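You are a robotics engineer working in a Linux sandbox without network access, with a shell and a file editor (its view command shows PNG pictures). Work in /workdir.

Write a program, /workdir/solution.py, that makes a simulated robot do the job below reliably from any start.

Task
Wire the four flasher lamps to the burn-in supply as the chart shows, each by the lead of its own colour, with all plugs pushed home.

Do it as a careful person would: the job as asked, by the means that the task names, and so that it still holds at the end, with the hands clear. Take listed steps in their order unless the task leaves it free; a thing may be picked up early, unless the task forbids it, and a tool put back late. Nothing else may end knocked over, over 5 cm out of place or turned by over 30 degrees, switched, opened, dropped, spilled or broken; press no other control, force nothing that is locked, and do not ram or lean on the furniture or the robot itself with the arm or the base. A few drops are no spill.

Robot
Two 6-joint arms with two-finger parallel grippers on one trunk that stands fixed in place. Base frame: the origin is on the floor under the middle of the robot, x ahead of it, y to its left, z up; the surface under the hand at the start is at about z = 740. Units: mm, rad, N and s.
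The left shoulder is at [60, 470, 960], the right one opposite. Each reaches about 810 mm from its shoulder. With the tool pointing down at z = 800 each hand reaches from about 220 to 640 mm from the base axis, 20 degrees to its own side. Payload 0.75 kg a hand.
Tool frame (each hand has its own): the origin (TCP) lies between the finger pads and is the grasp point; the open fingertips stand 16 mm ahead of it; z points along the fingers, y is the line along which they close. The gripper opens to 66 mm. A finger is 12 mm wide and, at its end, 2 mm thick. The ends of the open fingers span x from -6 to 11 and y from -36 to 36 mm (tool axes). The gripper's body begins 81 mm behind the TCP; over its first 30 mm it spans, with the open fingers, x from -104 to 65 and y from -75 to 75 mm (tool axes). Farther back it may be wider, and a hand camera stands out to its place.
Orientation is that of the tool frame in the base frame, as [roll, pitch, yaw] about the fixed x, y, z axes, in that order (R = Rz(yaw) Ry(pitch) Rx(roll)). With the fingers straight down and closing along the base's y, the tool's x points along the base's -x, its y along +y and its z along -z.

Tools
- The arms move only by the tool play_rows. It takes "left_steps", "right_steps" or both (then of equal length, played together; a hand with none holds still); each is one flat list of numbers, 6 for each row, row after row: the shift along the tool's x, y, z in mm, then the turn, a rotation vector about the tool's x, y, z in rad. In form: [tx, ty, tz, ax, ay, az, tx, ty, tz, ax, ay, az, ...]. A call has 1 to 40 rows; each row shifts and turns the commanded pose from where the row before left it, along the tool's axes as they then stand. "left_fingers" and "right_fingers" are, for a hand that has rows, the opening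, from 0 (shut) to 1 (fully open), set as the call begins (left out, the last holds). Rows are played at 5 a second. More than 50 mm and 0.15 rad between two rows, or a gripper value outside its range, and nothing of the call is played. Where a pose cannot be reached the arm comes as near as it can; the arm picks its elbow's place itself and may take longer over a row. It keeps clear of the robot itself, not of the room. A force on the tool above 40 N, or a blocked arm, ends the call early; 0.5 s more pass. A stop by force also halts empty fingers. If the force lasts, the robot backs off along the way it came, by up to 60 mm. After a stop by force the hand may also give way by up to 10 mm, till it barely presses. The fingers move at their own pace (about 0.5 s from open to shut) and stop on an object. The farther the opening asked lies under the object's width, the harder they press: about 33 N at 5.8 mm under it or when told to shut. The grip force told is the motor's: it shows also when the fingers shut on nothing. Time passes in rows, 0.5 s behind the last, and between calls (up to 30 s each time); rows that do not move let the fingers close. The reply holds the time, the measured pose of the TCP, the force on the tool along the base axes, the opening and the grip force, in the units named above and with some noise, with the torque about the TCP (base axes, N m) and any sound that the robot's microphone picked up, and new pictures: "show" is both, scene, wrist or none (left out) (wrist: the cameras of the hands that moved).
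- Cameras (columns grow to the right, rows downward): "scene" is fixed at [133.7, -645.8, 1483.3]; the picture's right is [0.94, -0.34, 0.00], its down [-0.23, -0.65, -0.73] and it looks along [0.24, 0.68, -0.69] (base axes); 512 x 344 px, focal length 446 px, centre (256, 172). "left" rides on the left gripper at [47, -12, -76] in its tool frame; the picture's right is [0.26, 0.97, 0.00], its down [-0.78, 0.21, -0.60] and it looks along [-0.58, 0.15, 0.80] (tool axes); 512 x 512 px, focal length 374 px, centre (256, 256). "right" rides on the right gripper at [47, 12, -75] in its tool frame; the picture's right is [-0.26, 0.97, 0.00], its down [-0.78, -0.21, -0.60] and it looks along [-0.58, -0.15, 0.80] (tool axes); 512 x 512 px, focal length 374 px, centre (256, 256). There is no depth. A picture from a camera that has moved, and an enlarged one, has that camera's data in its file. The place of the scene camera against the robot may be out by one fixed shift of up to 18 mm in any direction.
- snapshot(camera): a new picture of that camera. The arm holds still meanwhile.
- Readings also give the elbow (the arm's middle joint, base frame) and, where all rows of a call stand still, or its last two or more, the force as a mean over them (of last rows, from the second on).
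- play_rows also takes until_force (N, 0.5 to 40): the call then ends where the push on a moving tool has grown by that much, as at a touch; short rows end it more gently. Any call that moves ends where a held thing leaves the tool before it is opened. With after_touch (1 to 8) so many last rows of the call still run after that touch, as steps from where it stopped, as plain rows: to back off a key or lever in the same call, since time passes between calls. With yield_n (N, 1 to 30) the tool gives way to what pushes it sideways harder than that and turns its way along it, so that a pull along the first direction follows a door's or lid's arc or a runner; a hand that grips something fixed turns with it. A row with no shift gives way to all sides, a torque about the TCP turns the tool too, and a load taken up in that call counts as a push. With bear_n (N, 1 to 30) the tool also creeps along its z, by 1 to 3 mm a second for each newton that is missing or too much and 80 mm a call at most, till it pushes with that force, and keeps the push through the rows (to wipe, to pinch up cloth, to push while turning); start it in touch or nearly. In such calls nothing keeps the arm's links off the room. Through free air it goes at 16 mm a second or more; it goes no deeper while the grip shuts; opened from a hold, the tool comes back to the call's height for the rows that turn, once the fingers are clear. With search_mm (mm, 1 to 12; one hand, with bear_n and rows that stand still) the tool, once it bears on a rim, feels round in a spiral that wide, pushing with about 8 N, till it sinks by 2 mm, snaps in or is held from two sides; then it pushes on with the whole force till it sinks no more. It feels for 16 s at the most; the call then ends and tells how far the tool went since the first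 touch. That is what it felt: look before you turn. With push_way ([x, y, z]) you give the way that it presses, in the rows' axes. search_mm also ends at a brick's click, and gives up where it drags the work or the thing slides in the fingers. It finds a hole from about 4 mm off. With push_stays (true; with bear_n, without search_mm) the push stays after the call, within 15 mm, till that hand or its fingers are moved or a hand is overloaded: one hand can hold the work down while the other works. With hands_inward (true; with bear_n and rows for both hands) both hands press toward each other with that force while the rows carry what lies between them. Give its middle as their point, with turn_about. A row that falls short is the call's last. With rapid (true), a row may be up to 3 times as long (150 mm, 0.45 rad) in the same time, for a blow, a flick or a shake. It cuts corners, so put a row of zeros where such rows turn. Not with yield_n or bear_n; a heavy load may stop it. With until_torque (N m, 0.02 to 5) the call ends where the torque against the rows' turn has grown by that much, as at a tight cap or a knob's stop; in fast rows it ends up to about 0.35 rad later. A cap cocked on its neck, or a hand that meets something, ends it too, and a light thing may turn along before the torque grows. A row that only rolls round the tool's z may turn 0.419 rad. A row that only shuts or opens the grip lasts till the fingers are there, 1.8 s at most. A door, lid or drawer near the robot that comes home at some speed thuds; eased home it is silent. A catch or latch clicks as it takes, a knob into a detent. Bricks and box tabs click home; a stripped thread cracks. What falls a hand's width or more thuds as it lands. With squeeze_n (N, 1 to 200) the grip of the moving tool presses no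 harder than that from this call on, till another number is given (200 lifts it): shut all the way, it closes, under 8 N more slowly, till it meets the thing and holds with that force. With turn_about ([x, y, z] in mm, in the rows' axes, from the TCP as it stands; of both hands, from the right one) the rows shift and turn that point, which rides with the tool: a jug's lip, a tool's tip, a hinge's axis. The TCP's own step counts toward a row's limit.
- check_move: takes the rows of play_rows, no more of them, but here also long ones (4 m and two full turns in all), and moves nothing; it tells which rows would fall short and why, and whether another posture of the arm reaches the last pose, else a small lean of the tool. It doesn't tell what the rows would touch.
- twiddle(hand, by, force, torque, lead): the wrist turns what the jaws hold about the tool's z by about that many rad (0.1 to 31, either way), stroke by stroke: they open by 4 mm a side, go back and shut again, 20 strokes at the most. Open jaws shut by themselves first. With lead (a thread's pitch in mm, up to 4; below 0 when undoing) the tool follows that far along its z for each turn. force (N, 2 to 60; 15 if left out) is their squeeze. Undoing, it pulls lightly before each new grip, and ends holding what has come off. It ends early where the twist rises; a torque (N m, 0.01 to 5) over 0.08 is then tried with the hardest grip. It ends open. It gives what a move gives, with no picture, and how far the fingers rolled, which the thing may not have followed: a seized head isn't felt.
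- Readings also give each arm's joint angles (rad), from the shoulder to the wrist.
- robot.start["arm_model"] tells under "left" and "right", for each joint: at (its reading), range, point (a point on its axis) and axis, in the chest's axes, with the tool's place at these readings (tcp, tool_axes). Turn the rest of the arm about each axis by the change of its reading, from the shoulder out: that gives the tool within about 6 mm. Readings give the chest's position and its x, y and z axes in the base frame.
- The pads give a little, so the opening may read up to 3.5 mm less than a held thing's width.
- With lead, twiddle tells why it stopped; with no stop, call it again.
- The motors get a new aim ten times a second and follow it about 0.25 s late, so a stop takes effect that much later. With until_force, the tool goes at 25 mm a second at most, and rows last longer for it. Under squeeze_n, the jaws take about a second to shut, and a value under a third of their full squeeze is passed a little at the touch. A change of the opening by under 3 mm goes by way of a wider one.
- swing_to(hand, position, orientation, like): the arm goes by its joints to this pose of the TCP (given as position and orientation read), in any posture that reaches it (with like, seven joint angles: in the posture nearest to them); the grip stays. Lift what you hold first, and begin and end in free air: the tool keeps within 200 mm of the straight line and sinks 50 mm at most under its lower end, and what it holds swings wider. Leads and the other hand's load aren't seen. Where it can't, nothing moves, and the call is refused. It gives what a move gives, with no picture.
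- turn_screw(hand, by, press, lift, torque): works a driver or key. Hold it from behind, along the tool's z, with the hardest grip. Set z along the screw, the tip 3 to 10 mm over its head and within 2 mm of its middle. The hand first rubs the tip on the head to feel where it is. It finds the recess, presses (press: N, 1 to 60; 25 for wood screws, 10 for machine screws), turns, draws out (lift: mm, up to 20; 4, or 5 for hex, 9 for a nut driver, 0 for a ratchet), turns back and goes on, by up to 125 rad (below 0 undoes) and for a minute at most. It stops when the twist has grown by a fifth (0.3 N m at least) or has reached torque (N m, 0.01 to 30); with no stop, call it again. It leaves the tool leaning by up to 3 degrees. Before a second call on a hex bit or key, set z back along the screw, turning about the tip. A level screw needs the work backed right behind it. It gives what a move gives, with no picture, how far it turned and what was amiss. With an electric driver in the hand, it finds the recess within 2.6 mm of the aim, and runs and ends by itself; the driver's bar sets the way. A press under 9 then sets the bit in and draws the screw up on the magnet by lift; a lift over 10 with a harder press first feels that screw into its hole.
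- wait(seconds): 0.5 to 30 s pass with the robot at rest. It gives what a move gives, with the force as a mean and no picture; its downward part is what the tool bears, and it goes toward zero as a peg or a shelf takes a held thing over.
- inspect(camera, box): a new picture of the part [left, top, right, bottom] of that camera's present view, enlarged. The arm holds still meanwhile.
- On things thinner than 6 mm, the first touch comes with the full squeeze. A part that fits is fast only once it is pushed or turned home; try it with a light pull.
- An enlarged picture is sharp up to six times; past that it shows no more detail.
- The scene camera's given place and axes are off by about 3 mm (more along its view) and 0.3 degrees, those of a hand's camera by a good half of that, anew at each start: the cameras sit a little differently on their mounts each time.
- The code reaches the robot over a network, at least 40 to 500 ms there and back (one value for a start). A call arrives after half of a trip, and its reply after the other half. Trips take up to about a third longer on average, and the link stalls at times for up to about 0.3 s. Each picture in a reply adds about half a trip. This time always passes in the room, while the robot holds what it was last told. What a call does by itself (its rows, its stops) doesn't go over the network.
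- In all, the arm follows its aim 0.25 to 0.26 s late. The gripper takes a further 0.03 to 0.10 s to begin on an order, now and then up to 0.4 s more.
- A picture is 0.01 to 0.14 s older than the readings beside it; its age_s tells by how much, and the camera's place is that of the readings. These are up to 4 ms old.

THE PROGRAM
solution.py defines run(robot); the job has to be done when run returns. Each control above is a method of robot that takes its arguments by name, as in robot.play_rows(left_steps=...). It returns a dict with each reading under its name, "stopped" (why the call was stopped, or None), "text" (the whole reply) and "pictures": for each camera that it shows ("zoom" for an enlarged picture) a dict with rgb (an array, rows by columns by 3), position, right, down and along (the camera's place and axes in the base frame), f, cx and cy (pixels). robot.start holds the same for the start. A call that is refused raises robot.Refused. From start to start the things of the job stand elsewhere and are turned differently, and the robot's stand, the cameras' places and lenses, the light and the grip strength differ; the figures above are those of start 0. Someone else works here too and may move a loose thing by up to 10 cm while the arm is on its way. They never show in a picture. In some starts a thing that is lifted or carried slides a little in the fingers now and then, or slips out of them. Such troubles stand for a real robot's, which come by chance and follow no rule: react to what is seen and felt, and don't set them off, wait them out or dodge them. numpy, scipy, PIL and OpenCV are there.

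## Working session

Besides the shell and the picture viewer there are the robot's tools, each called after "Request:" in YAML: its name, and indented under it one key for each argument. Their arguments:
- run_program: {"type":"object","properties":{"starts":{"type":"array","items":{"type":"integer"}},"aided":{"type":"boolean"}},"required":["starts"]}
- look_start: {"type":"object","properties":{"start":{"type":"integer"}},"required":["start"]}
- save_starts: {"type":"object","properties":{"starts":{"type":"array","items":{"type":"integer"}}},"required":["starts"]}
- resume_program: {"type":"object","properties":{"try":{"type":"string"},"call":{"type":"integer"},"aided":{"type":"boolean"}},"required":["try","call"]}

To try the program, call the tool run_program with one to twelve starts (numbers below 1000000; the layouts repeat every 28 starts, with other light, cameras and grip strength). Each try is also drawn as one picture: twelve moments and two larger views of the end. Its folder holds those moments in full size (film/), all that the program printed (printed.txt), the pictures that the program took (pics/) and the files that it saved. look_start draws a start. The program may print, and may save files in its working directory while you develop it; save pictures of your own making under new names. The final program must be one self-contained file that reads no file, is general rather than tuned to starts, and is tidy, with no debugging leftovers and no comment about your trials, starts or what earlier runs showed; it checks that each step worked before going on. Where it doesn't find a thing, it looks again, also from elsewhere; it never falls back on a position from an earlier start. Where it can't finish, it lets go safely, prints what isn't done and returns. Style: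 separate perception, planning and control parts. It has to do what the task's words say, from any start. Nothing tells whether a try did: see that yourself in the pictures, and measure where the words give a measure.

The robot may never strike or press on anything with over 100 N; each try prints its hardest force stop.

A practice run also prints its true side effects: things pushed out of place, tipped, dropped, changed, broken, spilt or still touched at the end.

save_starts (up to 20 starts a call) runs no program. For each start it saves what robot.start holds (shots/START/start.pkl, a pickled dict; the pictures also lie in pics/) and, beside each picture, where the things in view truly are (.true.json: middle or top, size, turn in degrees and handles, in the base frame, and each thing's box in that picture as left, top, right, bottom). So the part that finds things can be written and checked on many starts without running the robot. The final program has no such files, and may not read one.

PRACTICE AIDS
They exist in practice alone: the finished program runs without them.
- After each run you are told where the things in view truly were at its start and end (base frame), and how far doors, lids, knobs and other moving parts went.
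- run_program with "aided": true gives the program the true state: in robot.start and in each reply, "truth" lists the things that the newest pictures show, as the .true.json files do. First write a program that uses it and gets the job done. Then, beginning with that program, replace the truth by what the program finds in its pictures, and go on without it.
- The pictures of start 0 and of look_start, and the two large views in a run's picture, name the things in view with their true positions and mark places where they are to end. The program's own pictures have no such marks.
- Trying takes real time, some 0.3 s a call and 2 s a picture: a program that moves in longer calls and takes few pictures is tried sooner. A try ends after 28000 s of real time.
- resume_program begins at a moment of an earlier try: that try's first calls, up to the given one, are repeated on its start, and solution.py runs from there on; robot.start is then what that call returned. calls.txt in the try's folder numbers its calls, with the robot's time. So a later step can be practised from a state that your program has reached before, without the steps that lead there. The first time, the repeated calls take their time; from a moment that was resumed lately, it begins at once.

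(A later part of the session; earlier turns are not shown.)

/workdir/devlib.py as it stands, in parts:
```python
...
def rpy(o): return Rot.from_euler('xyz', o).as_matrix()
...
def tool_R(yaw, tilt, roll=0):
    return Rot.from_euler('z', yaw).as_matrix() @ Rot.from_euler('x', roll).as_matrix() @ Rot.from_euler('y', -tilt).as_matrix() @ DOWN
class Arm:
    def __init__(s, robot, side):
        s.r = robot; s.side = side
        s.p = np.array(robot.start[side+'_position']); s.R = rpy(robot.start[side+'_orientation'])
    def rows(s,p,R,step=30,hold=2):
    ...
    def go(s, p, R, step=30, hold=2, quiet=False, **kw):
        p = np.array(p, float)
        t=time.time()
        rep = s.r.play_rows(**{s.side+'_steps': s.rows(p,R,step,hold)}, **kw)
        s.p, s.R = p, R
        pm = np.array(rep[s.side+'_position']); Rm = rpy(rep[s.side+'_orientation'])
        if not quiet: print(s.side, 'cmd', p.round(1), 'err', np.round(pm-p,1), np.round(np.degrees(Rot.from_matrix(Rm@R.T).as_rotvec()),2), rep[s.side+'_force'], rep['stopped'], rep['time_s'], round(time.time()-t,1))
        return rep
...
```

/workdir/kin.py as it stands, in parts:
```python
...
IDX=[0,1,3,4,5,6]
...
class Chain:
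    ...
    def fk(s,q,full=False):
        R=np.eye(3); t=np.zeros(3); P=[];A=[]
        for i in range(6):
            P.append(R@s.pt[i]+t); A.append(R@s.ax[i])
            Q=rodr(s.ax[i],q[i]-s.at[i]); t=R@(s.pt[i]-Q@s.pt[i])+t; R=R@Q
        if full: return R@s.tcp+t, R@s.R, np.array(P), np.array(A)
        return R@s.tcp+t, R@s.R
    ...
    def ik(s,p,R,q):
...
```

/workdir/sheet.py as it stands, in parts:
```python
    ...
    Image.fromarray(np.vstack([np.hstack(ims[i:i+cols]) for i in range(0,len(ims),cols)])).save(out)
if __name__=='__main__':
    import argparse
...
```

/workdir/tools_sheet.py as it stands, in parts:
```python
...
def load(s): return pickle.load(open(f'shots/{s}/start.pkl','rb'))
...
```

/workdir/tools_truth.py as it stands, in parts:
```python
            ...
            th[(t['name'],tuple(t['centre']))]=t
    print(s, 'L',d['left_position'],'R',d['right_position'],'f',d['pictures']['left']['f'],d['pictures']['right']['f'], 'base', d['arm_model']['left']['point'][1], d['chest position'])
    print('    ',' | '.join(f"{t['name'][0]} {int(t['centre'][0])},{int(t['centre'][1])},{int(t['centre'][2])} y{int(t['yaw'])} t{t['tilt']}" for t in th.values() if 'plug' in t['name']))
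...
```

```bash
cd /workdir; cat > sfm.py <<'EOF'
import pickle,sys,numpy as np,cv2,itertools
from scipy.spatial.transform import Rotation as Rot
from scipy.optimize import least_squares
import scipy.sparse as sp, scipy.sparse.linalg as spl
def views(log):
    V=[]
    for r in log[1:]:
        for side in ('left','right'):
            if side in r['pictures']:
                P=r['pictures'][side]
                R=Rot.from_matrix(np.array([P['right'],P['down'],P['along']]).T).as_matrix()
                V.append(dict(side=side,rgb=P['rgb'],c=np.array(P['position']),R=R,f=P['f'],r=r))
    return V
def main(path):
    log=pickle.load(open(path+'/log.pkl','rb')); V=views(log)
    masks={}
    for side in ('left','right'):
        st=np.array([cv2.cvtColor(v['rgb'],cv2.COLOR_RGB2GRAY) for v in V if v['side']==side])
        m=(np.percentile(st,75,axis=0)>65).astype(np.uint8); masks[side]=cv2.erode(m,np.ones((15,15)))
    sift=cv2.SIFT_create(1200,contrastThreshold=0.02)
    for v in V:
        k,d=sift.detectAndCompute(cv2.cvtColor(v['rgb'],cv2.COLOR_RGB2GRAY),masks[v['side']])
        d=np.sqrt(d/d.sum(1,keepdims=True)); v['uv']=np.array([x.pt for x in k])+0.25; v['d']=d.astype(np.float32); v['sz']=np.array([x.size for x in k])
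        v['n']=(v['uv']-256)/v['f']
    par={}
    def find(a):
        while par.setdefault(a,a)!=a: par[a]=par[par[a]]; a=par[a]
        return a
    members={}
    pairs=[]
    for i,j in itertools.combinations(range(len(V)),2):
        a,b=V[i],V[j]
        if np.linalg.norm(a['c']-b['c'])>260: continue
        S=a['d']@b['d'].T; D=np.sqrt(np.maximum(2-2*S,0))
        o=D.argmin(1); p2=np.partition(D,1,axis=1)
        ok=(p2[:,0]<0.72*p2[:,1])&(D.argmin(0)[o]==np.arange(len(o)))
        ia=np.nonzero(ok)[0]; ib=o[ia]
        if len(ia)<25: continue
        E,inl=cv2.findEssentialMat(a['n'][ia],b['n'][ib],np.eye(3),cv2.USAC_MAGSAC,0.999,0.7/374)
        if inl is None or inl.sum()<20: continue
        inl=inl.ravel()>0
        pairs+= [(D[x,y],i,x,j,y) for x,y in zip(ia[inl],ib[inl])]
    pairs.sort()
    for _,i,x,j,y in pairs:
        A,B=find((i,x)),find((j,y))
        if A==B: continue
        ma,mb=members.setdefault(A,{i:x}),members.setdefault(B,{j:y})
        if set(ma)&set(mb): continue
        par[B]=A; ma.update(mb); del members[B]
    X=[];obs=[]
    for m in members.values():
        if len(m)<4: continue
        A=np.zeros((3,3));b=np.zeros(3);ds=[]
        for i,x in m.items():
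            d=V[i]['R']@np.r_[V[i]['n'][x],1]; d/=np.linalg.norm(d); M=np.eye(3)-np.outer(d,d); A+=M;b+=M@V[i]['c']; ds.append(d)
        if np.linalg.eigvalsh(A)[0]/len(m)<0.004: continue
        P=np.linalg.solve(A,b)
        if any(((P-V[i]['c'])/np.linalg.norm(P-V[i]['c']))@d<np.cos(0.12) for (i,x),d in zip(m.items(),ds)): continue
        for i,x in m.items(): obs.append((i,len(X),*V[i]['n'][x],V[i]['sz'][x]))
        X.append(P)
    X=np.array(X);obs=np.array(obs); print(len(X),len(obs))
    ci=obs[:,0].astype(int);pi=obs[:,1].astype(int);n=obs[:,2:4]
    C=np.array([v['c'] for v in V]);R=np.array([v['R'] for v in V]);C0=C.copy();N=len(V)
    sd=np.array([v['side']=='right' for v in V]).astype(int); K=np.zeros((2,2))
    for it in range(30):
        Y=np.einsum('nji,nj->ni',R[ci],X[pi]-C[ci]); pr=Y[:,:2]/Y[:,2:]
        r2=(n**2).sum(1,keepdims=True); k=K[sd[ci]]
        e=(pr-n*(1+k[:,:1]+k[:,1:]*r2))*374
        s=max(0.4,10*0.7**it); w=1/np.sqrt(1+(e**2).sum(1)/s**2)
        Jp=np.zeros((len(e),2,3));Jp[:,0,0]=Jp[:,1,1]=374/Y[:,2];Jp[:,:,2]=-374*pr/Y[:,2:]
        JX=Jp@R[ci].transpose(0,2,1); d=X[pi]-C[ci]
        Jr=np.cross(JX,d[:,None,:])
        Jk=-374*np.stack([n,n*r2],2)
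        J=np.concatenate([JX,-JX,Jr,Jk],2)*w[:,None,None]
        cols=np.concatenate([6*N+4+3*pi[:,None]+np.arange(3),6*ci[:,None]+np.arange(6),6*N+2*sd[ci][:,None]+np.arange(2)],1)
        A=sp.csr_matrix((J.ravel(),(np.repeat(np.arange(2*len(e)),11),np.repeat(cols,2,0).ravel())),shape=(2*len(e),6*N+4+3*len(X)))
        H=(A.T@A).tocsr(); g=-A.T@(e*w[:,None]).ravel()
        pw=np.zeros(H.shape[0])+1e-4; pw[:6*N]=np.tile([1/30**2]*3+[1e-2]*3,N)
        g[:6*N]+=pw[:6*N]*np.c_[C0-C,np.zeros((N,3))].ravel()
        H=H+sp.diags(pw); m=6*N+4
        Hpp=H[m:,m:].tobsr((3,3)); Hi=sp.bsr_matrix((np.linalg.inv(Hpp.data),Hpp.indices,Hpp.indptr),shape=Hpp.shape).tocsr()
        B=H[:m,m:]; BH=B@Hi
        dc=np.linalg.solve((H[:m,:m]-BH@B.T).toarray(),g[:m]-BH@g[m:]); dp=Hi@(g[m:]-B.T@dc)
        X+=dp.reshape(-1,3); K+=dc[6*N:].reshape(2,2); dc=dc[:6*N].reshape(N,6); C+=dc[:,:3]; R=Rot.from_rotvec(dc[:,3:]).as_matrix()@R
    en=np.linalg.norm(e,axis=1); print('median px',np.median(en),'inl',(en<1).mean(),'K',K, 'min obs',np.sort(np.bincount(ci[en<1],minlength=N))[:8])
    pickle.dump(dict(C=C,R=R,X=X,obs=obs,en=en,K=K),open(path+'/sfm.pkl','wb'))
if __name__=='__main__': main(sys.argv[1])
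EOF
(time python3 sfm.py runs/005_start0) 2>&1 | head; (time python3 sfm.py runs/005_start18) 2>&1 | head
```

```text
2039 23238
median px 1.6213484616588634e-05 inl 1.0 K [[-9.99998397e-01 -3.38379950e-07]
 [-9.99997992e-01 -5.39121409e-07]] min obs [ 0  2 23 24 44 51 51 57]

real	0m56.946s
user	1m41.109s
sys	0m0.824s
1790 18789
median px 0.2539545819157956 inl 0.8426739049443823 K [[-0.00927991 -0.00543683]
 [-0.01084863 -0.00412261]] min obs [ 0  0  4 10 10 11 13 13]

real	0m37.015s
user	1m3.958s
sys	0m0.431s
```

```bash
cd /workdir; python3 - <<'EOF'
s=open('sfm.py').read()
s=s.replace("e=(pr-n*(1+k[:,:1]+k[:,1:]*r2))*374","e=(pr*(1+k[:,:1]+k[:,1:]*r2)-n)*374")
s=s.replace("Jk=-374*np.stack([n,n*r2],2)","Jk=374*np.stack([n,n*r2],2)*(it>15)")
open('sfm.py','w').write(s)
EOF
export OMP_NUM_THREADS=1 OPENBLAS_NUM_THREADS=1; (python3 sfm.py runs/005_start0 & python3 sfm.py runs/005_start18; wait)
cat > fitkin.py <<'EOF'
import pickle,sys,numpy as np
from kin import *
from sfm import views
from scipy.optimize import least_squares
np.set_printoptions(precision=2,suppress=True,linewidth=170)
for path in sys.argv[1:]:
    log=pickle.load(open(path+'/log.pkl','rb')); V=views(log); S=pickle.load(open(path+'/sfm.pkl','rb'))
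    cnt=np.bincount(S['obs'][S['en']<1,0].astype(int),minlength=len(V))
    for side in ('left','right'):
        I=[i for i,v in enumerate(V) if v['side']==side and cnt[i]>60]
        E=np.array([np.r_[S['C'][i]-V[i]['c'],np.degrees(Rot.from_matrix(S['R'][i]@V[i]['R'].T).as_rotvec())] for i in I])
        print(path,side,len(I),'world err',E.mean(0),E.std(0))
        E=np.array([np.r_[V[i]['R'].T@(S['C'][i]-V[i]['c']),np.degrees(Rot.from_matrix(V[i]['R'].T@S['R'][i]).as_rotvec())] for i in I])
        print('      cam frame err',E.mean(0),E.std(0))
EOF
python3 fitkin.py runs/005_start0 runs/005_start18
```

```text
1790 18789
median px 0.2565037297582863 inl 0.8411836712970355 K [[0.00875046 0.00523982]
 [0.01005035 0.00384446]] min obs [ 0  0  5 10 10 11 13 13]
2039 23238
median px 0.2147234733292553 inl 0.8869093725793958 K [[0.00798097 0.00503465]
 [0.00976588 0.00341525]] min obs [ 0  2 17 20 36 40 46 47]
runs/005_start0 left 59 world err [-0.12  1.76  1.08 -3.19  0.85  1.13] [2.14 1.05 2.08 0.58 0.96 0.67]
      cam frame err [ 1.41  0.58 -1.61 -0.82 -0.92 -2.59] [1.11 1.6  2.36 2.13 0.8  0.69]
runs/005_start0 right 48 world err [ 1.01 -1.94 -0.97 -3.84 -1.42  2.78] [2.73 1.87 1.88 0.55 0.98 0.34]
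      cam frame err [-2.52  0.95  1.95 -1.29  1.71 -4.4 ] [1.77 1.88 1.56 0.9  0.56 0.85]
runs/005_start18 left 60 world err [-0.67 -1.05  0.48 -0.48  0.6  -1.08] [1.61 1.4  1.61 0.89 0.42 0.44]
      cam frame err [-0.68 -0.2  -1.01  0.33 -1.16  0.34] [1.53 1.66 1.52 0.62 0.9  0.4 ]
runs/005_start18 right 34 world err [-0.45  1.45 -0.42  0.31 -1.29 -1.4 ] [1.33 1.9  1.18 0.77 0.94 0.89]
      cam frame err [ 1.47 -1.03 -0.01 -1.55 -0.31  1.2 ] [1.41 1.8  0.9  0.95 0.82 0.7 ]
```

```bash
cd /workdir; cat > fitkin.py <<'EOF'
import pickle,sys,numpy as np
from kin import *
from sfm import views
from scipy.optimize import least_squares
np.set_printoptions(precision=2,suppress=True,linewidth=170)
def grav(c,q):
    p,R,P,A=c.fk(q,True)
    ms=[(1.4,(P[1]+P[2])/2,1),(1.0,(P[2]+P[4])/2,2),(0.4,P[4],3),(1.0,(P[4]+p)/2,4)]
    t=np.zeros(6)
    for m,x,k in ms:
        for j in range(k+1): t[j]+=np.cross((x-P[j])/1000,[0,0,-9.81*m])@A[j]
    return t
def load(path):
    log=pickle.load(open(path+'/log.pkl','rb')); V=views(log); S=pickle.load(open(path+'/sfm.pkl','rb'))
    cnt=np.bincount(S['obs'][S['en']<1,0].astype(int),minlength=len(V)); D={}
    for side in ('left','right'):
        c=Chain(log[0]['arm_model'][side]); L=[]
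        for i,v in enumerate(V):
            if v['side']!=side or cnt[i]<70: continue
            r=v['r']; Rm=Rot.from_euler('xyz',r[side+'_orientation']).as_matrix(); pm=np.array(r[side+'_position'])
            q=c.ik(pm,Rm,np.array(r[side+'_joint angles'])[IDX]); _,_,P,A=c.fk(q,True)
            L.append(dict(i=i,q=q,P=P,A=A,p=pm,Rm=Rm,c=v['c'],R=v['R'],Ct=S['C'][i],Rt=S['R'][i],g=grav(c,q),cnt=cnt[i],F=r[side+'_force']))
        D[side]=L
    return D
def design(d,terms):
    J=np.vstack([np.cross(d['A'],d['c']-d['P']).T,d['A'].T]); cols=[]
    if 'off' in terms: cols.append(J[:,1:5]*np.pi/180)
    if 'mount' in terms: cols.append(np.block([[d['R'],np.zeros((3,3))],[np.zeros((3,3)),d['R']*np.pi/180]]))
    if 'base' in terms: cols.append(np.block([[np.eye(3),np.cross(np.eye(3),d['c']-d['P'][1]).T*np.pi/180],[np.zeros((3,3)),np.eye(3)*np.pi/180]]))
    if 'grav' in terms: cols.append((J*d['g'])[:,1:5]*np.pi/180)
    if 'gain' in terms: cols.append((J*(d['q']-[0.8,0.3,1.5,0,1,0.8]))*np.pi/180)
    if 'sin' in terms: cols+= [(J*np.sin(d['q']))*np.pi/180,(J*np.cos(d['q']))*np.pi/180]
    if 'scale' in terms: cols.append(np.r_[(d['c']-[350,0,900])/100,0,0,0][:,None])
    return np.hstack(cols)
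W=np.r_[1,1,1,[300]*3]
if __name__=='__main__':
  for path in sys.argv[1:]:
    D=load(path)
    for side,L in D.items():
        y=np.array([np.r_[d['Ct']-d['c'],Rot.from_matrix(d['Rt']@d['R'].T).as_rotvec()] for d in L])
        for terms in (['base','scale','mount'],['base','scale','mount','off'],['base','scale','mount','off','grav'],['base','scale','mount','off','gain'],['base','scale','mount','off','grav','gain']):
            A=np.array([design(d,terms) for d in L]); Aw=(A*W[:,None]).reshape(-1,A.shape[2])
            x=np.linalg.solve(Aw.T@Aw+0.02*np.eye(A.shape[2]),Aw.T@(y*W).ravel()); e=y-A@x; e[:,3:]*=57.3
            print(path[-7:],side,terms[3:],e.std(0))
EOF
python3 fitkin.py runs/005_start0 runs/005_start18
```

```text
_start0 left [] [2.31 1.38 4.45 0.42 1.19 0.6 ]
_start0 left ['off'] [0.26 0.34 0.26 0.05 0.09 0.1 ]
_start0 left ['off', 'grav'] [0.27 0.35 0.31 0.05 0.07 0.1 ]
_start0 left ['off', 'gain'] [0.27 0.41 0.27 0.03 0.06 0.06]
_start0 left ['off', 'grav', 'gain'] [0.27 0.38 0.26 0.04 0.05 0.05]
_start0 right [] [0.86 0.96 1.41 0.36 0.41 0.43]
_start0 right ['off'] [0.4  0.29 0.46 0.06 0.09 0.11]
_start0 right ['off', 'grav'] [0.41 0.3  0.46 0.05 0.08 0.1 ]
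_start0 right ['off', 'gain'] [0.45 0.29 0.46 0.05 0.07 0.08]
_start0 right ['off', 'grav', 'gain'] [0.41 0.29 0.48 0.05 0.07 0.08]
start18 left [] [1.49 0.66 2.07 0.48 0.28 0.45]
start18 left ['off'] [0.3  0.32 0.35 0.06 0.09 0.11]
start18 left ['off', 'grav'] [0.31 0.32 0.36 0.06 0.06 0.1 ]
start18 left ['off', 'gain'] [0.32 0.37 0.36 0.05 0.07 0.08]
start18 left ['off', 'grav', 'gain'] [0.34 0.34 0.36 0.06 0.06 0.07]
start18 right [] [1.   2.15 1.25 0.53 0.58 0.77]
start18 right ['off'] [0.4  1.02 0.53 0.05 0.07 0.14]
start18 right ['off', 'grav'] [0.5  0.94 0.47 0.06 0.07 0.13]
start18 right ['off', 'gain'] [0.38 1.   0.47 0.05 0.06 0.1 ]
start18 right ['off', 'grav', 'gain'] [0.43 0.92 0.45 0.06 0.05 0.1 ]
```

```bash
cd /workdir; cat > fitkin2.py <<'EOF'
import pickle,sys,numpy as np
from kin import *
from fitkin import load
from scipy.optimize import least_squares
np.set_printoptions(precision=2,suppress=True,linewidth=170)
for path in sys.argv[1:]:
    D=load(path); log=pickle.load(open(path+'/log.pkl','rb'))
    CH={s:Chain(log[0]['arm_model'][s]) for s in D}
    M={s:(np.mean([d['Rm'].T@(d['c']-d['p']) for d in D[s]],0),Rot.from_matrix([d['Rm'].T@d['R'] for d in D[s]]).mean().as_matrix()) for s in D}
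    for s in D:
        E=np.array([d['Rm'].T@(d['c']-d['p'])-M[s][0] for d in D[s]]); Q=np.array([np.r_[1,d['q']] for d in D[s]])
        print(s,'cam in tool',M[s][0],E.std(0),(E-Q@np.linalg.lstsq(Q,E,rcond=None)[0]).std(0))
    def res(x,mode,raw=False):
        G=Rot.from_rotvec(x[3:6]/57.3).as_matrix(); out=[]
        for k,s in enumerate(D):
            z=x[7+k*18:7+k*18+18]; E=[]
            for d in D[s]:
                dq=z[:6].copy()
                if 'grav' in mode: dq[1:5]+=z[12:16]*d['g'][1:5]
                p,R=CH[s].fk(d['q']+dq/57.3)
                if 'own' in mode: m,Rm=d['Rm'].T@(d['c']-d['p']),d['Rm'].T@d['R']
                else: m,Rm=M[s]
                c=p+R@(m+z[6:9]); Rc=R@Rot.from_rotvec(z[9:12]/57.3).as_matrix()@Rm
                ct=G@(d['Ct']-[350,0,900])*(1+x[6]/100)+[350,0,900]+x[:3]
                E.append(np.r_[c-ct,Rot.from_matrix(Rc@(G@d['Rt']).T).as_rotvec()*57.3])
            out.append(np.array(E))
        if raw: return out
        return np.r_[(np.vstack(out)*[1,1,1,5,5,5]).ravel(),x[7:]*np.tile([.1]*6+[.2]*3+[1.5]*3+[.1]*6,2)]
    for mode in ([],['own'],['grav']):
        x=least_squares(res,np.zeros(43),args=(mode,),loss='soft_l1',max_nfev=15).x
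        print(path,mode,'gauge',x[:7])
        for k,E in enumerate(res(x,mode,True)): print('   off',x[7+k*18:13+k*18],'mount',x[13+k*18:19+k*18],'g',x[19+k*18:23+k*18],'res',E.std(0))
EOF
python3 fitkin2.py runs/005_start0 runs/005_start18
```

```text
left cam in tool [ 45.85 -12.82 -74.7 ] [0.29 0.71 0.22] [0.19 0.24 0.15]
right cam in tool [ 47.94  12.05 -76.33] [0.41 0.44 0.3 ] [0.18 0.2  0.15]
runs/005_start0 [] gauge [-1.92 -2.36 -4.7   0.9   0.32  0.31  0.8 ]
   off [-0.61  0.2   0.2   3.44 -1.01 -1.04] mount [ 4.09 -0.98 -2.6   0.1  -0.1   0.01] g [-0. -0.  0. -0.] res [0.34 0.31 0.3  0.07 0.1  0.12]
   off [ 0.07  0.    0.61 -1.32  0.77 -3.16] mount [ 0.02 -1.89  3.86  0.04 -0.16  0.01] g [0. 0. 0. 0.] res [0.49 0.48 0.41 0.06 0.09 0.12]
runs/005_start0 ['own'] gauge [-1.97 -4.03 -5.02  0.92  0.36  0.2   0.75]
   off [-0.49  0.16  0.23  3.44 -1.02 -0.97] mount [ 2.81 -1.15 -1.69  0.11 -0.04  0.05] g [-0. -0.  0. -0.] res [0.36 0.28 0.29 0.07 0.1  0.11]
   off [-0.08 -0.02  0.64 -1.34  0.78 -3.17] mount [ 0.86 -2.6   3.51  0.01 -0.09  0.04] g [0. 0. 0. 0.] res [0.57 0.47 0.44 0.06 0.08 0.11]
runs/005_start0 ['grav'] gauge [-0.82 -2.11 -1.38  0.79  0.13  0.18  0.63]
   off [-0.6  -0.11 -0.35  3.42 -0.88 -0.94] mount [ 2.82  0.09 -2.71  0.12 -0.07  0.18] g [0.   0.1  0.01 0.12] res [0.45 0.61 0.3  0.08 0.12 0.13]
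   off [ 0.    0.12  0.26 -1.49  0.82 -2.29] mount [-0.48 -1.6   1.    0.22 -0.14 -0.78] g [ 0.    0.02 -0.13 -0.17] res [0.49 0.81 0.45 0.09 0.08 0.12]
left cam in tool [ 46.1  -11.93 -74.99] [0.26 0.53 0.3 ] [0.16 0.2  0.18]
right cam in tool [ 47.43  11.64 -76.13] [0.36 0.24 0.21] [0.13 0.15 0.11]
runs/005_start18 [] gauge [-0.21  7.78  2.15  0.6   0.18  0.11 -0.95]
   off [-0.54  0.22 -0.58  1.1   1.4  -2.06] mount [ 2.32 -0.2  -4.07  0.12  0.03  0.  ] g [-0. -0. -0.  0.] res [0.31 0.35 0.41 0.08 0.09 0.12]
   off [ 1.6   0.15 -0.65 -3.66  0.78  5.78] mount [-1.13  1.03  4.65  0.02 -0.25  0.  ] g [0. 0. 0. 0.] res [0.69 1.09 0.53 0.08 0.09 0.17]
runs/005_start18 ['own'] gauge [ 0.22  6.81  1.87  0.62  0.21 -0.01 -0.92]
   off [-0.43  0.24 -0.59  1.09  1.39 -2.06] mount [ 1.29  0.31 -3.73  0.13  0.07 -0.  ] g [-0.  0. -0. -0.] res [0.35 0.34 0.39 0.06 0.09 0.11]
   off [ 1.51  0.13 -0.64 -3.66  0.77  5.82] mount [-0.7   0.46  4.61  0.04 -0.22 -0.  ] g [0. 0. 0. 0.] res [0.76 1.14 0.56 0.08 0.09 0.16]
runs/005_start18 ['grav'] gauge [-0.36  7.85  2.07  0.6   0.17  0.1  -0.99]
   off [-0.53  0.17 -0.63  1.08  1.38 -2.03] mount [ 2.32 -0.23 -3.91  0.14  0.01  0.  ] g [0.   0.02 0.04 0.22] res [0.34 0.35 0.4  0.07 0.08 0.11]
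   off [ 1.6   0.18 -0.83 -3.68  0.76  5.84] mount [-0.95  1.12  4.67  0.05 -0.23  0.  ] g [-0.    0.05 -0.31 -0.2 ] res [0.69 1.12 0.54 0.08 0.1  0.15]
```

```bash
cd /workdir
cat > solution.py <<'EOF'
import sys; sys.path.insert(0,'/workdir')
from devlib import *
from kin import *
def run(robot):
    L = Arm(robot, 'left'); Rr = Arm(robot, 'right')
    Rr.go([280,-400,1000], tool_R(0,0.2))
    c=Chain(robot.start['arm_model']['left'])
    L.p=np.array(robot.start['left_position']); 
    r=L.go([460,30,840], tool_R(0,0.35,-0.3))
    q=c.ik(L.p,L.R,np.array(r['left_joint angles'])[IDX]); log=[]
    def step(qc,hold=1,tag=''):
        p,R=c.fk(qc); r=L.go(p,R,hold=hold,quiet=True)
        qm=c.ik(np.array(r['left_position']),rpy(r['left_orientation']),qc)
        log.append((tag,qc.copy(),qm,np.array(r['left_joint angles'])[IDX],r['left_force'],r['left_wrist_torque'],r['time_s']))
    qc=q.copy()
    sg=np.array([1,1,-1,1,1,1])
    for s in (1,-1,1):
        for i in range(16):
            qc=qc+s*sg*0.003; step(qc,tag='ramp')
        for i in range(4): step(qc,hold=5,tag='hold')
    for amp in (0.002,0.005,0.01,0.02,0.04):
        for s in (-1,1):
            step(qc+s*sg*0.06,tag='away'); step(qc+s*sg*amp,tag='near'); step(qc,tag='arrive%g'%amp); step(qc,hold=5,tag='hold')
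    pickle.dump(log,open('log.pkl','wb'))
EOF
```

```text
(no output)
```

Request:
run_program:
  starts: [0,5]

```text
start 0: the program ran to its end; ended at 140 s after 102 calls; force stops 0; side effects: none; picture: runs/006_start0/film.png
truly, at the start (base frame, mm): blue lead middle [336.0, 239.0, 742.0]; blue plug middle [332.0, 115.0, 746.0], turned 105.0 degrees; blue plug middle [375.0, 122.0, 746.0], turned 105.0 degrees; yellow lead middle [490.0, 100.0, 742.0]; yellow plug middle [434.0, 2.0, 746.0], turned 52.0 degrees; yellow plug middle [470.0, -24.0, 746.0], turned 60.0 degrees; green lead middle [427.0, -312.0, 742.0]; green plug middle [379.0, -198.0, 746.0], turned -72.0 degrees; green plug middle [421.0, -189.0, 746.0], turned -86.0 degrees; red lead middle [395.0, -178.0, 744.0]; red plug middle [373.0, -57.0, 746.0], turned -104.0 degrees; red plug middle [417.0, -60.0, 746.0], turned -72.0 degrees; parts holder middle [483.0, 408.0, 748.0], turned -90.0 degrees
truly, at the end (base frame, mm): blue lead middle [336.0, 239.0, 742.0]; blue plug middle [332.0, 115.0, 746.0], turned 105.0 degrees; blue plug middle [375.0, 122.0, 746.0], turned 105.0 degrees; yellow lead middle [490.0, 100.0, 742.0]; yellow plug middle [434.0, 2.0, 746.0], turned 52.0 degrees; yellow plug middle [470.0, -24.0, 746.0], turned 60.0 degrees; green lead middle [427.0, -312.0, 742.0]; green plug middle [379.0, -198.0, 746.0], turned -72.0 degrees; green plug middle [421.0, -189.0, 746.0], turned -86.0 degrees; red lead middle [395.0, -178.0, 744.0]; red plug middle [373.0, -57.0, 746.0], turned -104.0 degrees; red plug middle [417.0, -60.0, 746.0], turned -72.0 degrees; scrap tray middle [433.0, -500.0, 755.0], turned -90.0 degrees; wiring chart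 middle [786.0, 56.0, 873.0], turned -91.0 degrees; yellow fuse middle [439.0, 385.0, 760.0], turned 0.0 degrees; filter guard middle [448.0, -705.0, 830.0], turned -90.0 degrees
right cmd [ 280. -400. 1000.] err [0.1 2.8 0.8] [ 0.71  0.06 -0.18] [3.0, 2.0, 1.4] None 2.8 11.1
left cmd [460.  30. 840.] err [-0.6 -1.6  4.4] [-0.25  0.02 -0.25] [-0.8, 1.7, 2.1] None 5.4 9.4

start 5: the program ran to its end; ended at 129 s after 102 calls; force stops 0; side effects: none; picture: runs/006_start5/film.png
truly, at the start (base frame, mm): blue lead middle [246.0, 287.0, 742.0]; blue plug middle [232.0, 165.0, 746.0], turned 100.0 degrees; blue plug middle [276.0, 168.0, 746.0], turned 100.0 degrees; yellow lead middle [447.0, 332.0, 742.0]; yellow plug middle [387.0, 229.0, 746.0], turned 65.0 degrees; yellow plug middle [425.0, 208.0, 746.0], turned 61.0 degrees; green lead middle [340.0, -21.0, 742.0]; green plug middle [376.0, 97.0, 746.0], turned -114.0 degrees; green plug middle [415.0, 77.0, 746.0], turned -123.0 degrees; red lead middle [412.0, -201.0, 742.0]; red plug middle [376.0, -83.0, 746.0], turned -77.0 degrees; red plug middle [420.0, -78.0, 746.0], turned -88.0 degrees; scrap tray middle [383.0, -400.0, 755.0], turned -90.0 degrees
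truly, at the end (base frame, mm): blue lead middle [246.0, 287.0, 742.0]; blue plug middle [232.0, 165.0, 746.0], turned 100.0 degrees; blue plug middle [276.0, 168.0, 746.0], turned 100.0 degrees; yellow lead middle [447.0, 332.0, 742.0]; yellow plug middle [387.0, 229.0, 746.0], turned 65.0 degrees; yellow plug middle [425.0, 208.0, 746.0], turned 61.0 degrees; green lead middle [340.0, -21.0, 742.0]; green plug middle [376.0, 97.0, 746.0], turned -114.0 degrees; green plug middle [415.0, 77.0, 746.0], turned -123.0 degrees; red lead middle [412.0, -201.0, 742.0]; red plug middle [376.0, -83.0, 746.0], turned -77.0 degrees; red plug middle [420.0, -78.0, 746.0], turned -88.0 degrees; scrap tray middle [383.0, -400.0, 755.0], turned -90.0 degrees; wiring chart middle [702.0, 133.0, 873.0], turned -84.0 degrees; filter guard middle [398.0, -605.0, 830.0], turned -90.0 degrees; clogged filter middle [398.0, -605.0, 804.0], turned -90.0 degrees
right cmd [ 280. -400. 1000.] err [0.  2.8 0.4] [0.48 0.34 0.13] [3.4, 2.3, 1.3] None 3.2 12.5
left cmd [460.  30. 840.] err [-2.5 -0.8 -0.5] [ 0.37  0.37 -0.31] [-5.8, 6.9, 1.0] None 6.6 12.8
```

```bash
cd /workdir; python3 - <<'EOF'
import pickle,numpy as np
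np.set_printoptions(precision=1,suppress=True,linewidth=170)
log=pickle.load(open('runs/006_start0/log.pkl','rb'))
q0=log[0][1]
for i,(t,qc,qm,qr,F,T,ts) in enumerate(log):
    if i<44 and i%2==0 or (i>=60 and t!='away' and t!='near'): print(t[:11].ljust(11),'cmd %6.1f'%((qc-q0)[0]*1000),'meas',(qm-q0)*1000,'lag',(qc-qm)*1000)
log=pickle.load(open('runs/006_start5/log.pkl','rb'))
for i in (15,19,35,39,55,59): t,qc,qm=log[i][:3]; print(t,(qc-qm)*1000)
EOF
```

```text
ramp        cmd    0.0 meas [-1.7 -7.7 -2.2  1.8  3.7 -5.1] lag [ 1.7  7.7  2.2 -1.8 -3.7  5.1]
ramp        cmd    6.0 meas [-0.8  0.3 -1.5 13.8  5.1 -3.8] lag [ 6.8  5.7 -4.5 -7.8  0.9  9.8]
ramp        cmd   12.0 meas [ 7.4  6.2 -6.4 19.6 13.1  2.6] lag [ 4.6  5.8 -5.6 -7.6 -1.1  9.4]
ramp        cmd   18.0 meas [ 15.2  11.5 -12.9  21.4  16.   11.6] lag [ 2.8  6.5 -5.1 -3.4  2.   6.4]
ramp        cmd   24.0 meas [ 21.2  17.1 -16.7  24.8  20.5  24.9] lag [ 2.8  6.9 -7.3 -0.8  3.5 -0.9]
ramp        cmd   30.0 meas [ 25.8  21.2 -22.2  32.5  28.4  25. ] lag [ 4.2  8.8 -7.8 -2.5  1.6  5. ]
ramp        cmd   36.0 meas [ 31.4  28.9 -32.9  37.6  39.   29.8] lag [ 4.6  7.1 -3.1 -1.6 -3.   6.2]
ramp        cmd   42.0 meas [ 40.   34.4 -37.4  40.4  46.5  38.4] lag [ 2.   7.6 -4.6  1.6 -4.5  3.6]
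hold        cmd   45.0 meas [ 40.4  37.5 -39.2  56.7  43.8  38.5] lag [  4.6   7.5  -5.8 -11.7   1.2   6.5]
hold        cmd   45.0 meas [ 41.   37.9 -39.3  55.   42.4  38. ] lag [  4.    7.1  -5.7 -10.    2.6   7. ]
ramp        cmd   42.0 meas [ 41.6  38.7 -40.3  47.1  43.6  40.1] lag [ 0.4  3.3 -1.7 -5.1 -1.6  1.9]
ramp        cmd   36.0 meas [ 38.8  38.8 -39.7  46.2  41.   35.5] lag [ -2.8  -2.8   3.7 -10.2  -5.    0.5]
ramp        cmd   30.0 meas [ 34.   38.  -35.9  35.4  33.1  34.2] lag [-4.  -8.   5.9 -5.4 -3.1 -4.2]
ramp        cmd   24.0 meas [ 28.2  38.  -31.2  31.1  25.8  25.8] lag [ -4.2 -14.    7.2  -7.1  -1.8  -1.8]
ramp        cmd   18.0 meas [ 22.   37.4 -22.3  25.   20.1  19.2] lag [ -4.  -19.4   4.3  -7.   -2.1  -1.2]
ramp        cmd   12.0 meas [ 16.9  36.4 -21.5  20.1  21.8  15.3] lag [ -4.9 -24.4   9.5  -8.1  -9.8  -3.3]
ramp        cmd    6.0 meas [  8.7  28.2 -14.7  18.2   9.4   3.7] lag [ -2.7 -22.2   8.7 -12.2  -3.4   2.3]
ramp        cmd    0.0 meas [ 5.3 21.5 -8.1  9.2  3.1  3.7] lag [ -5.3 -21.5   8.1  -9.2  -3.1  -3.7]
hold        cmd   -3.0 meas [ 0.4 14.7 -0.8  6.  -0.5  3.3] lag [ -3.4 -17.7   3.8  -9.   -2.5  -6.3]
hold        cmd   -3.0 meas [-0.4 13.3 -0.1  6.7  0.   2. ] lag [ -2.6 -16.3   3.1  -9.7  -3.   -5. ]
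ramp        cmd    0.0 meas [ 0.  12.6 -0.6  2.7 -0.2  4.4] lag [ -0.  -12.6   0.6  -2.7   0.2  -4.4]
ramp        cmd    6.0 meas [ 2.6 12.3 -3.3  4.9  9.6  4.6] lag [ 3.4 -6.3 -2.7  1.1 -3.6  1.4]
arrive0.002 cmd   45.0 meas [ 43.1  42.8 -44.8  45.4  43.6  38.5] lag [ 1.9  2.2 -0.2 -0.4  1.4  6.5]
hold        cmd   45.0 meas [ 43.3  43.7 -46.7  45.3  44.8  38.7] lag [ 1.7  1.3  1.7 -0.3  0.2  6.3]
arrive0.002 cmd   45.0 meas [ 46.3  68.1 -51.6  53.8  44.4  47.3] lag [ -1.3 -23.1   6.6  -8.8   0.6  -2.3]
hold        cmd   45.0 meas [ 45.1  66.8 -50.7  57.3  43.5  43.9] lag [ -0.1 -21.8   5.7 -12.3   1.5   1.1]
arrive0.005 cmd   45.0 meas [ 40.9  36.6 -32.8  48.8  40.   39.2] lag [  4.1   8.4 -12.2  -3.8   5.    5.8]
hold        cmd   45.0 meas [ 41.2  37.1 -33.8  48.7  40.5  39.4] lag [  3.8   7.9 -11.2  -3.7   4.5   5.6]
arrive0.005 cmd   45.0 meas [ 51.5  71.1 -60.3  54.2  56.5  50. ] lag [ -6.5 -26.1  15.3  -9.2 -11.5  -5. ]
hold        cmd   45.0 meas [ 51.4  70.4 -59.9  51.6  56.7  50.3] lag [ -6.4 -25.4  14.9  -6.6 -11.7  -5.3]
arrive0.01  cmd   45.0 meas [ 41.9  40.4 -49.1  43.9  58.5  43.1] lag [  3.1   4.6   4.1   1.1 -13.5   1.9]
hold        cmd   45.0 meas [ 41.9  40.8 -50.1  44.7  58.1  42.4] lag [  3.1   4.2   5.1   0.3 -13.1   2.6]
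arrive0.01  cmd   45.0 meas [ 48.   62.3 -44.8  56.4  44.4  45.7] lag [ -3.  -17.3  -0.2 -11.4   0.6  -0.7]
hold        cmd   45.0 meas [ 48.4  60.8 -42.7  53.6  42.8  47.6] lag [ -3.4 -15.8  -2.3  -8.6   2.2  -2.6]
arrive0.02  cmd   45.0 meas [ 44.7  35.  -34.7  41.5  41.9  43.6] lag [  0.3  10.  -10.3   3.5   3.1   1.4]
hold        cmd   45.0 meas [ 45.   35.8 -36.6  41.5  43.   43.8] lag [ 0.   9.2 -8.4  3.5  2.   1.2]
arrive0.02  cmd   45.0 meas [ 48.2  67.2 -55.9  50.1  53.3  51.6] lag [ -3.2 -22.2  10.9  -5.1  -8.3  -6.6]
hold        cmd   45.0 meas [ 47.6  66.3 -54.5  51.   51.3  48.2] lag [ -2.6 -21.3   9.5  -6.   -6.3  -3.2]
arrive0.04  cmd   45.0 meas [ 44.5  40.1 -39.   40.1  40.8  41.1] lag [ 0.5  4.9 -6.   4.9  4.2  3.9]
hold        cmd   45.0 meas [ 44.7  40.9 -40.9  40.1  42.   41.3] lag [ 0.3  4.1 -4.1  4.9  3.   3.7]
arrive0.04  cmd   45.0 meas [ 49.   71.  -60.6  46.7  52.   54. ] lag [ -4.  -26.   15.6  -1.7  -7.   -9. ]
hold        cmd   45.0 meas [ 49.   69.9 -59.3  46.7  51.7  53.9] lag [ -4.  -24.9  14.3  -1.7  -6.7  -8.9]
ramp [ 7.7  0.8 -3.4 -5.1 -4.9 13. ]
hold [ 6.3 -2.6  4.1 -4.8 -8.3 10.8]
ramp [ -6.8 -26.5  11.6   0.3  -4.2  -1.1]
hold [ -5.7 -23.1   8.4   0.2  -4.4  -0.8]
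ramp [ 6.3 -0.3  1.3  0.7 -6.5  4.8]
hold [ 4.6 -1.9  4.2  1.6 -7.8  2.6]
```

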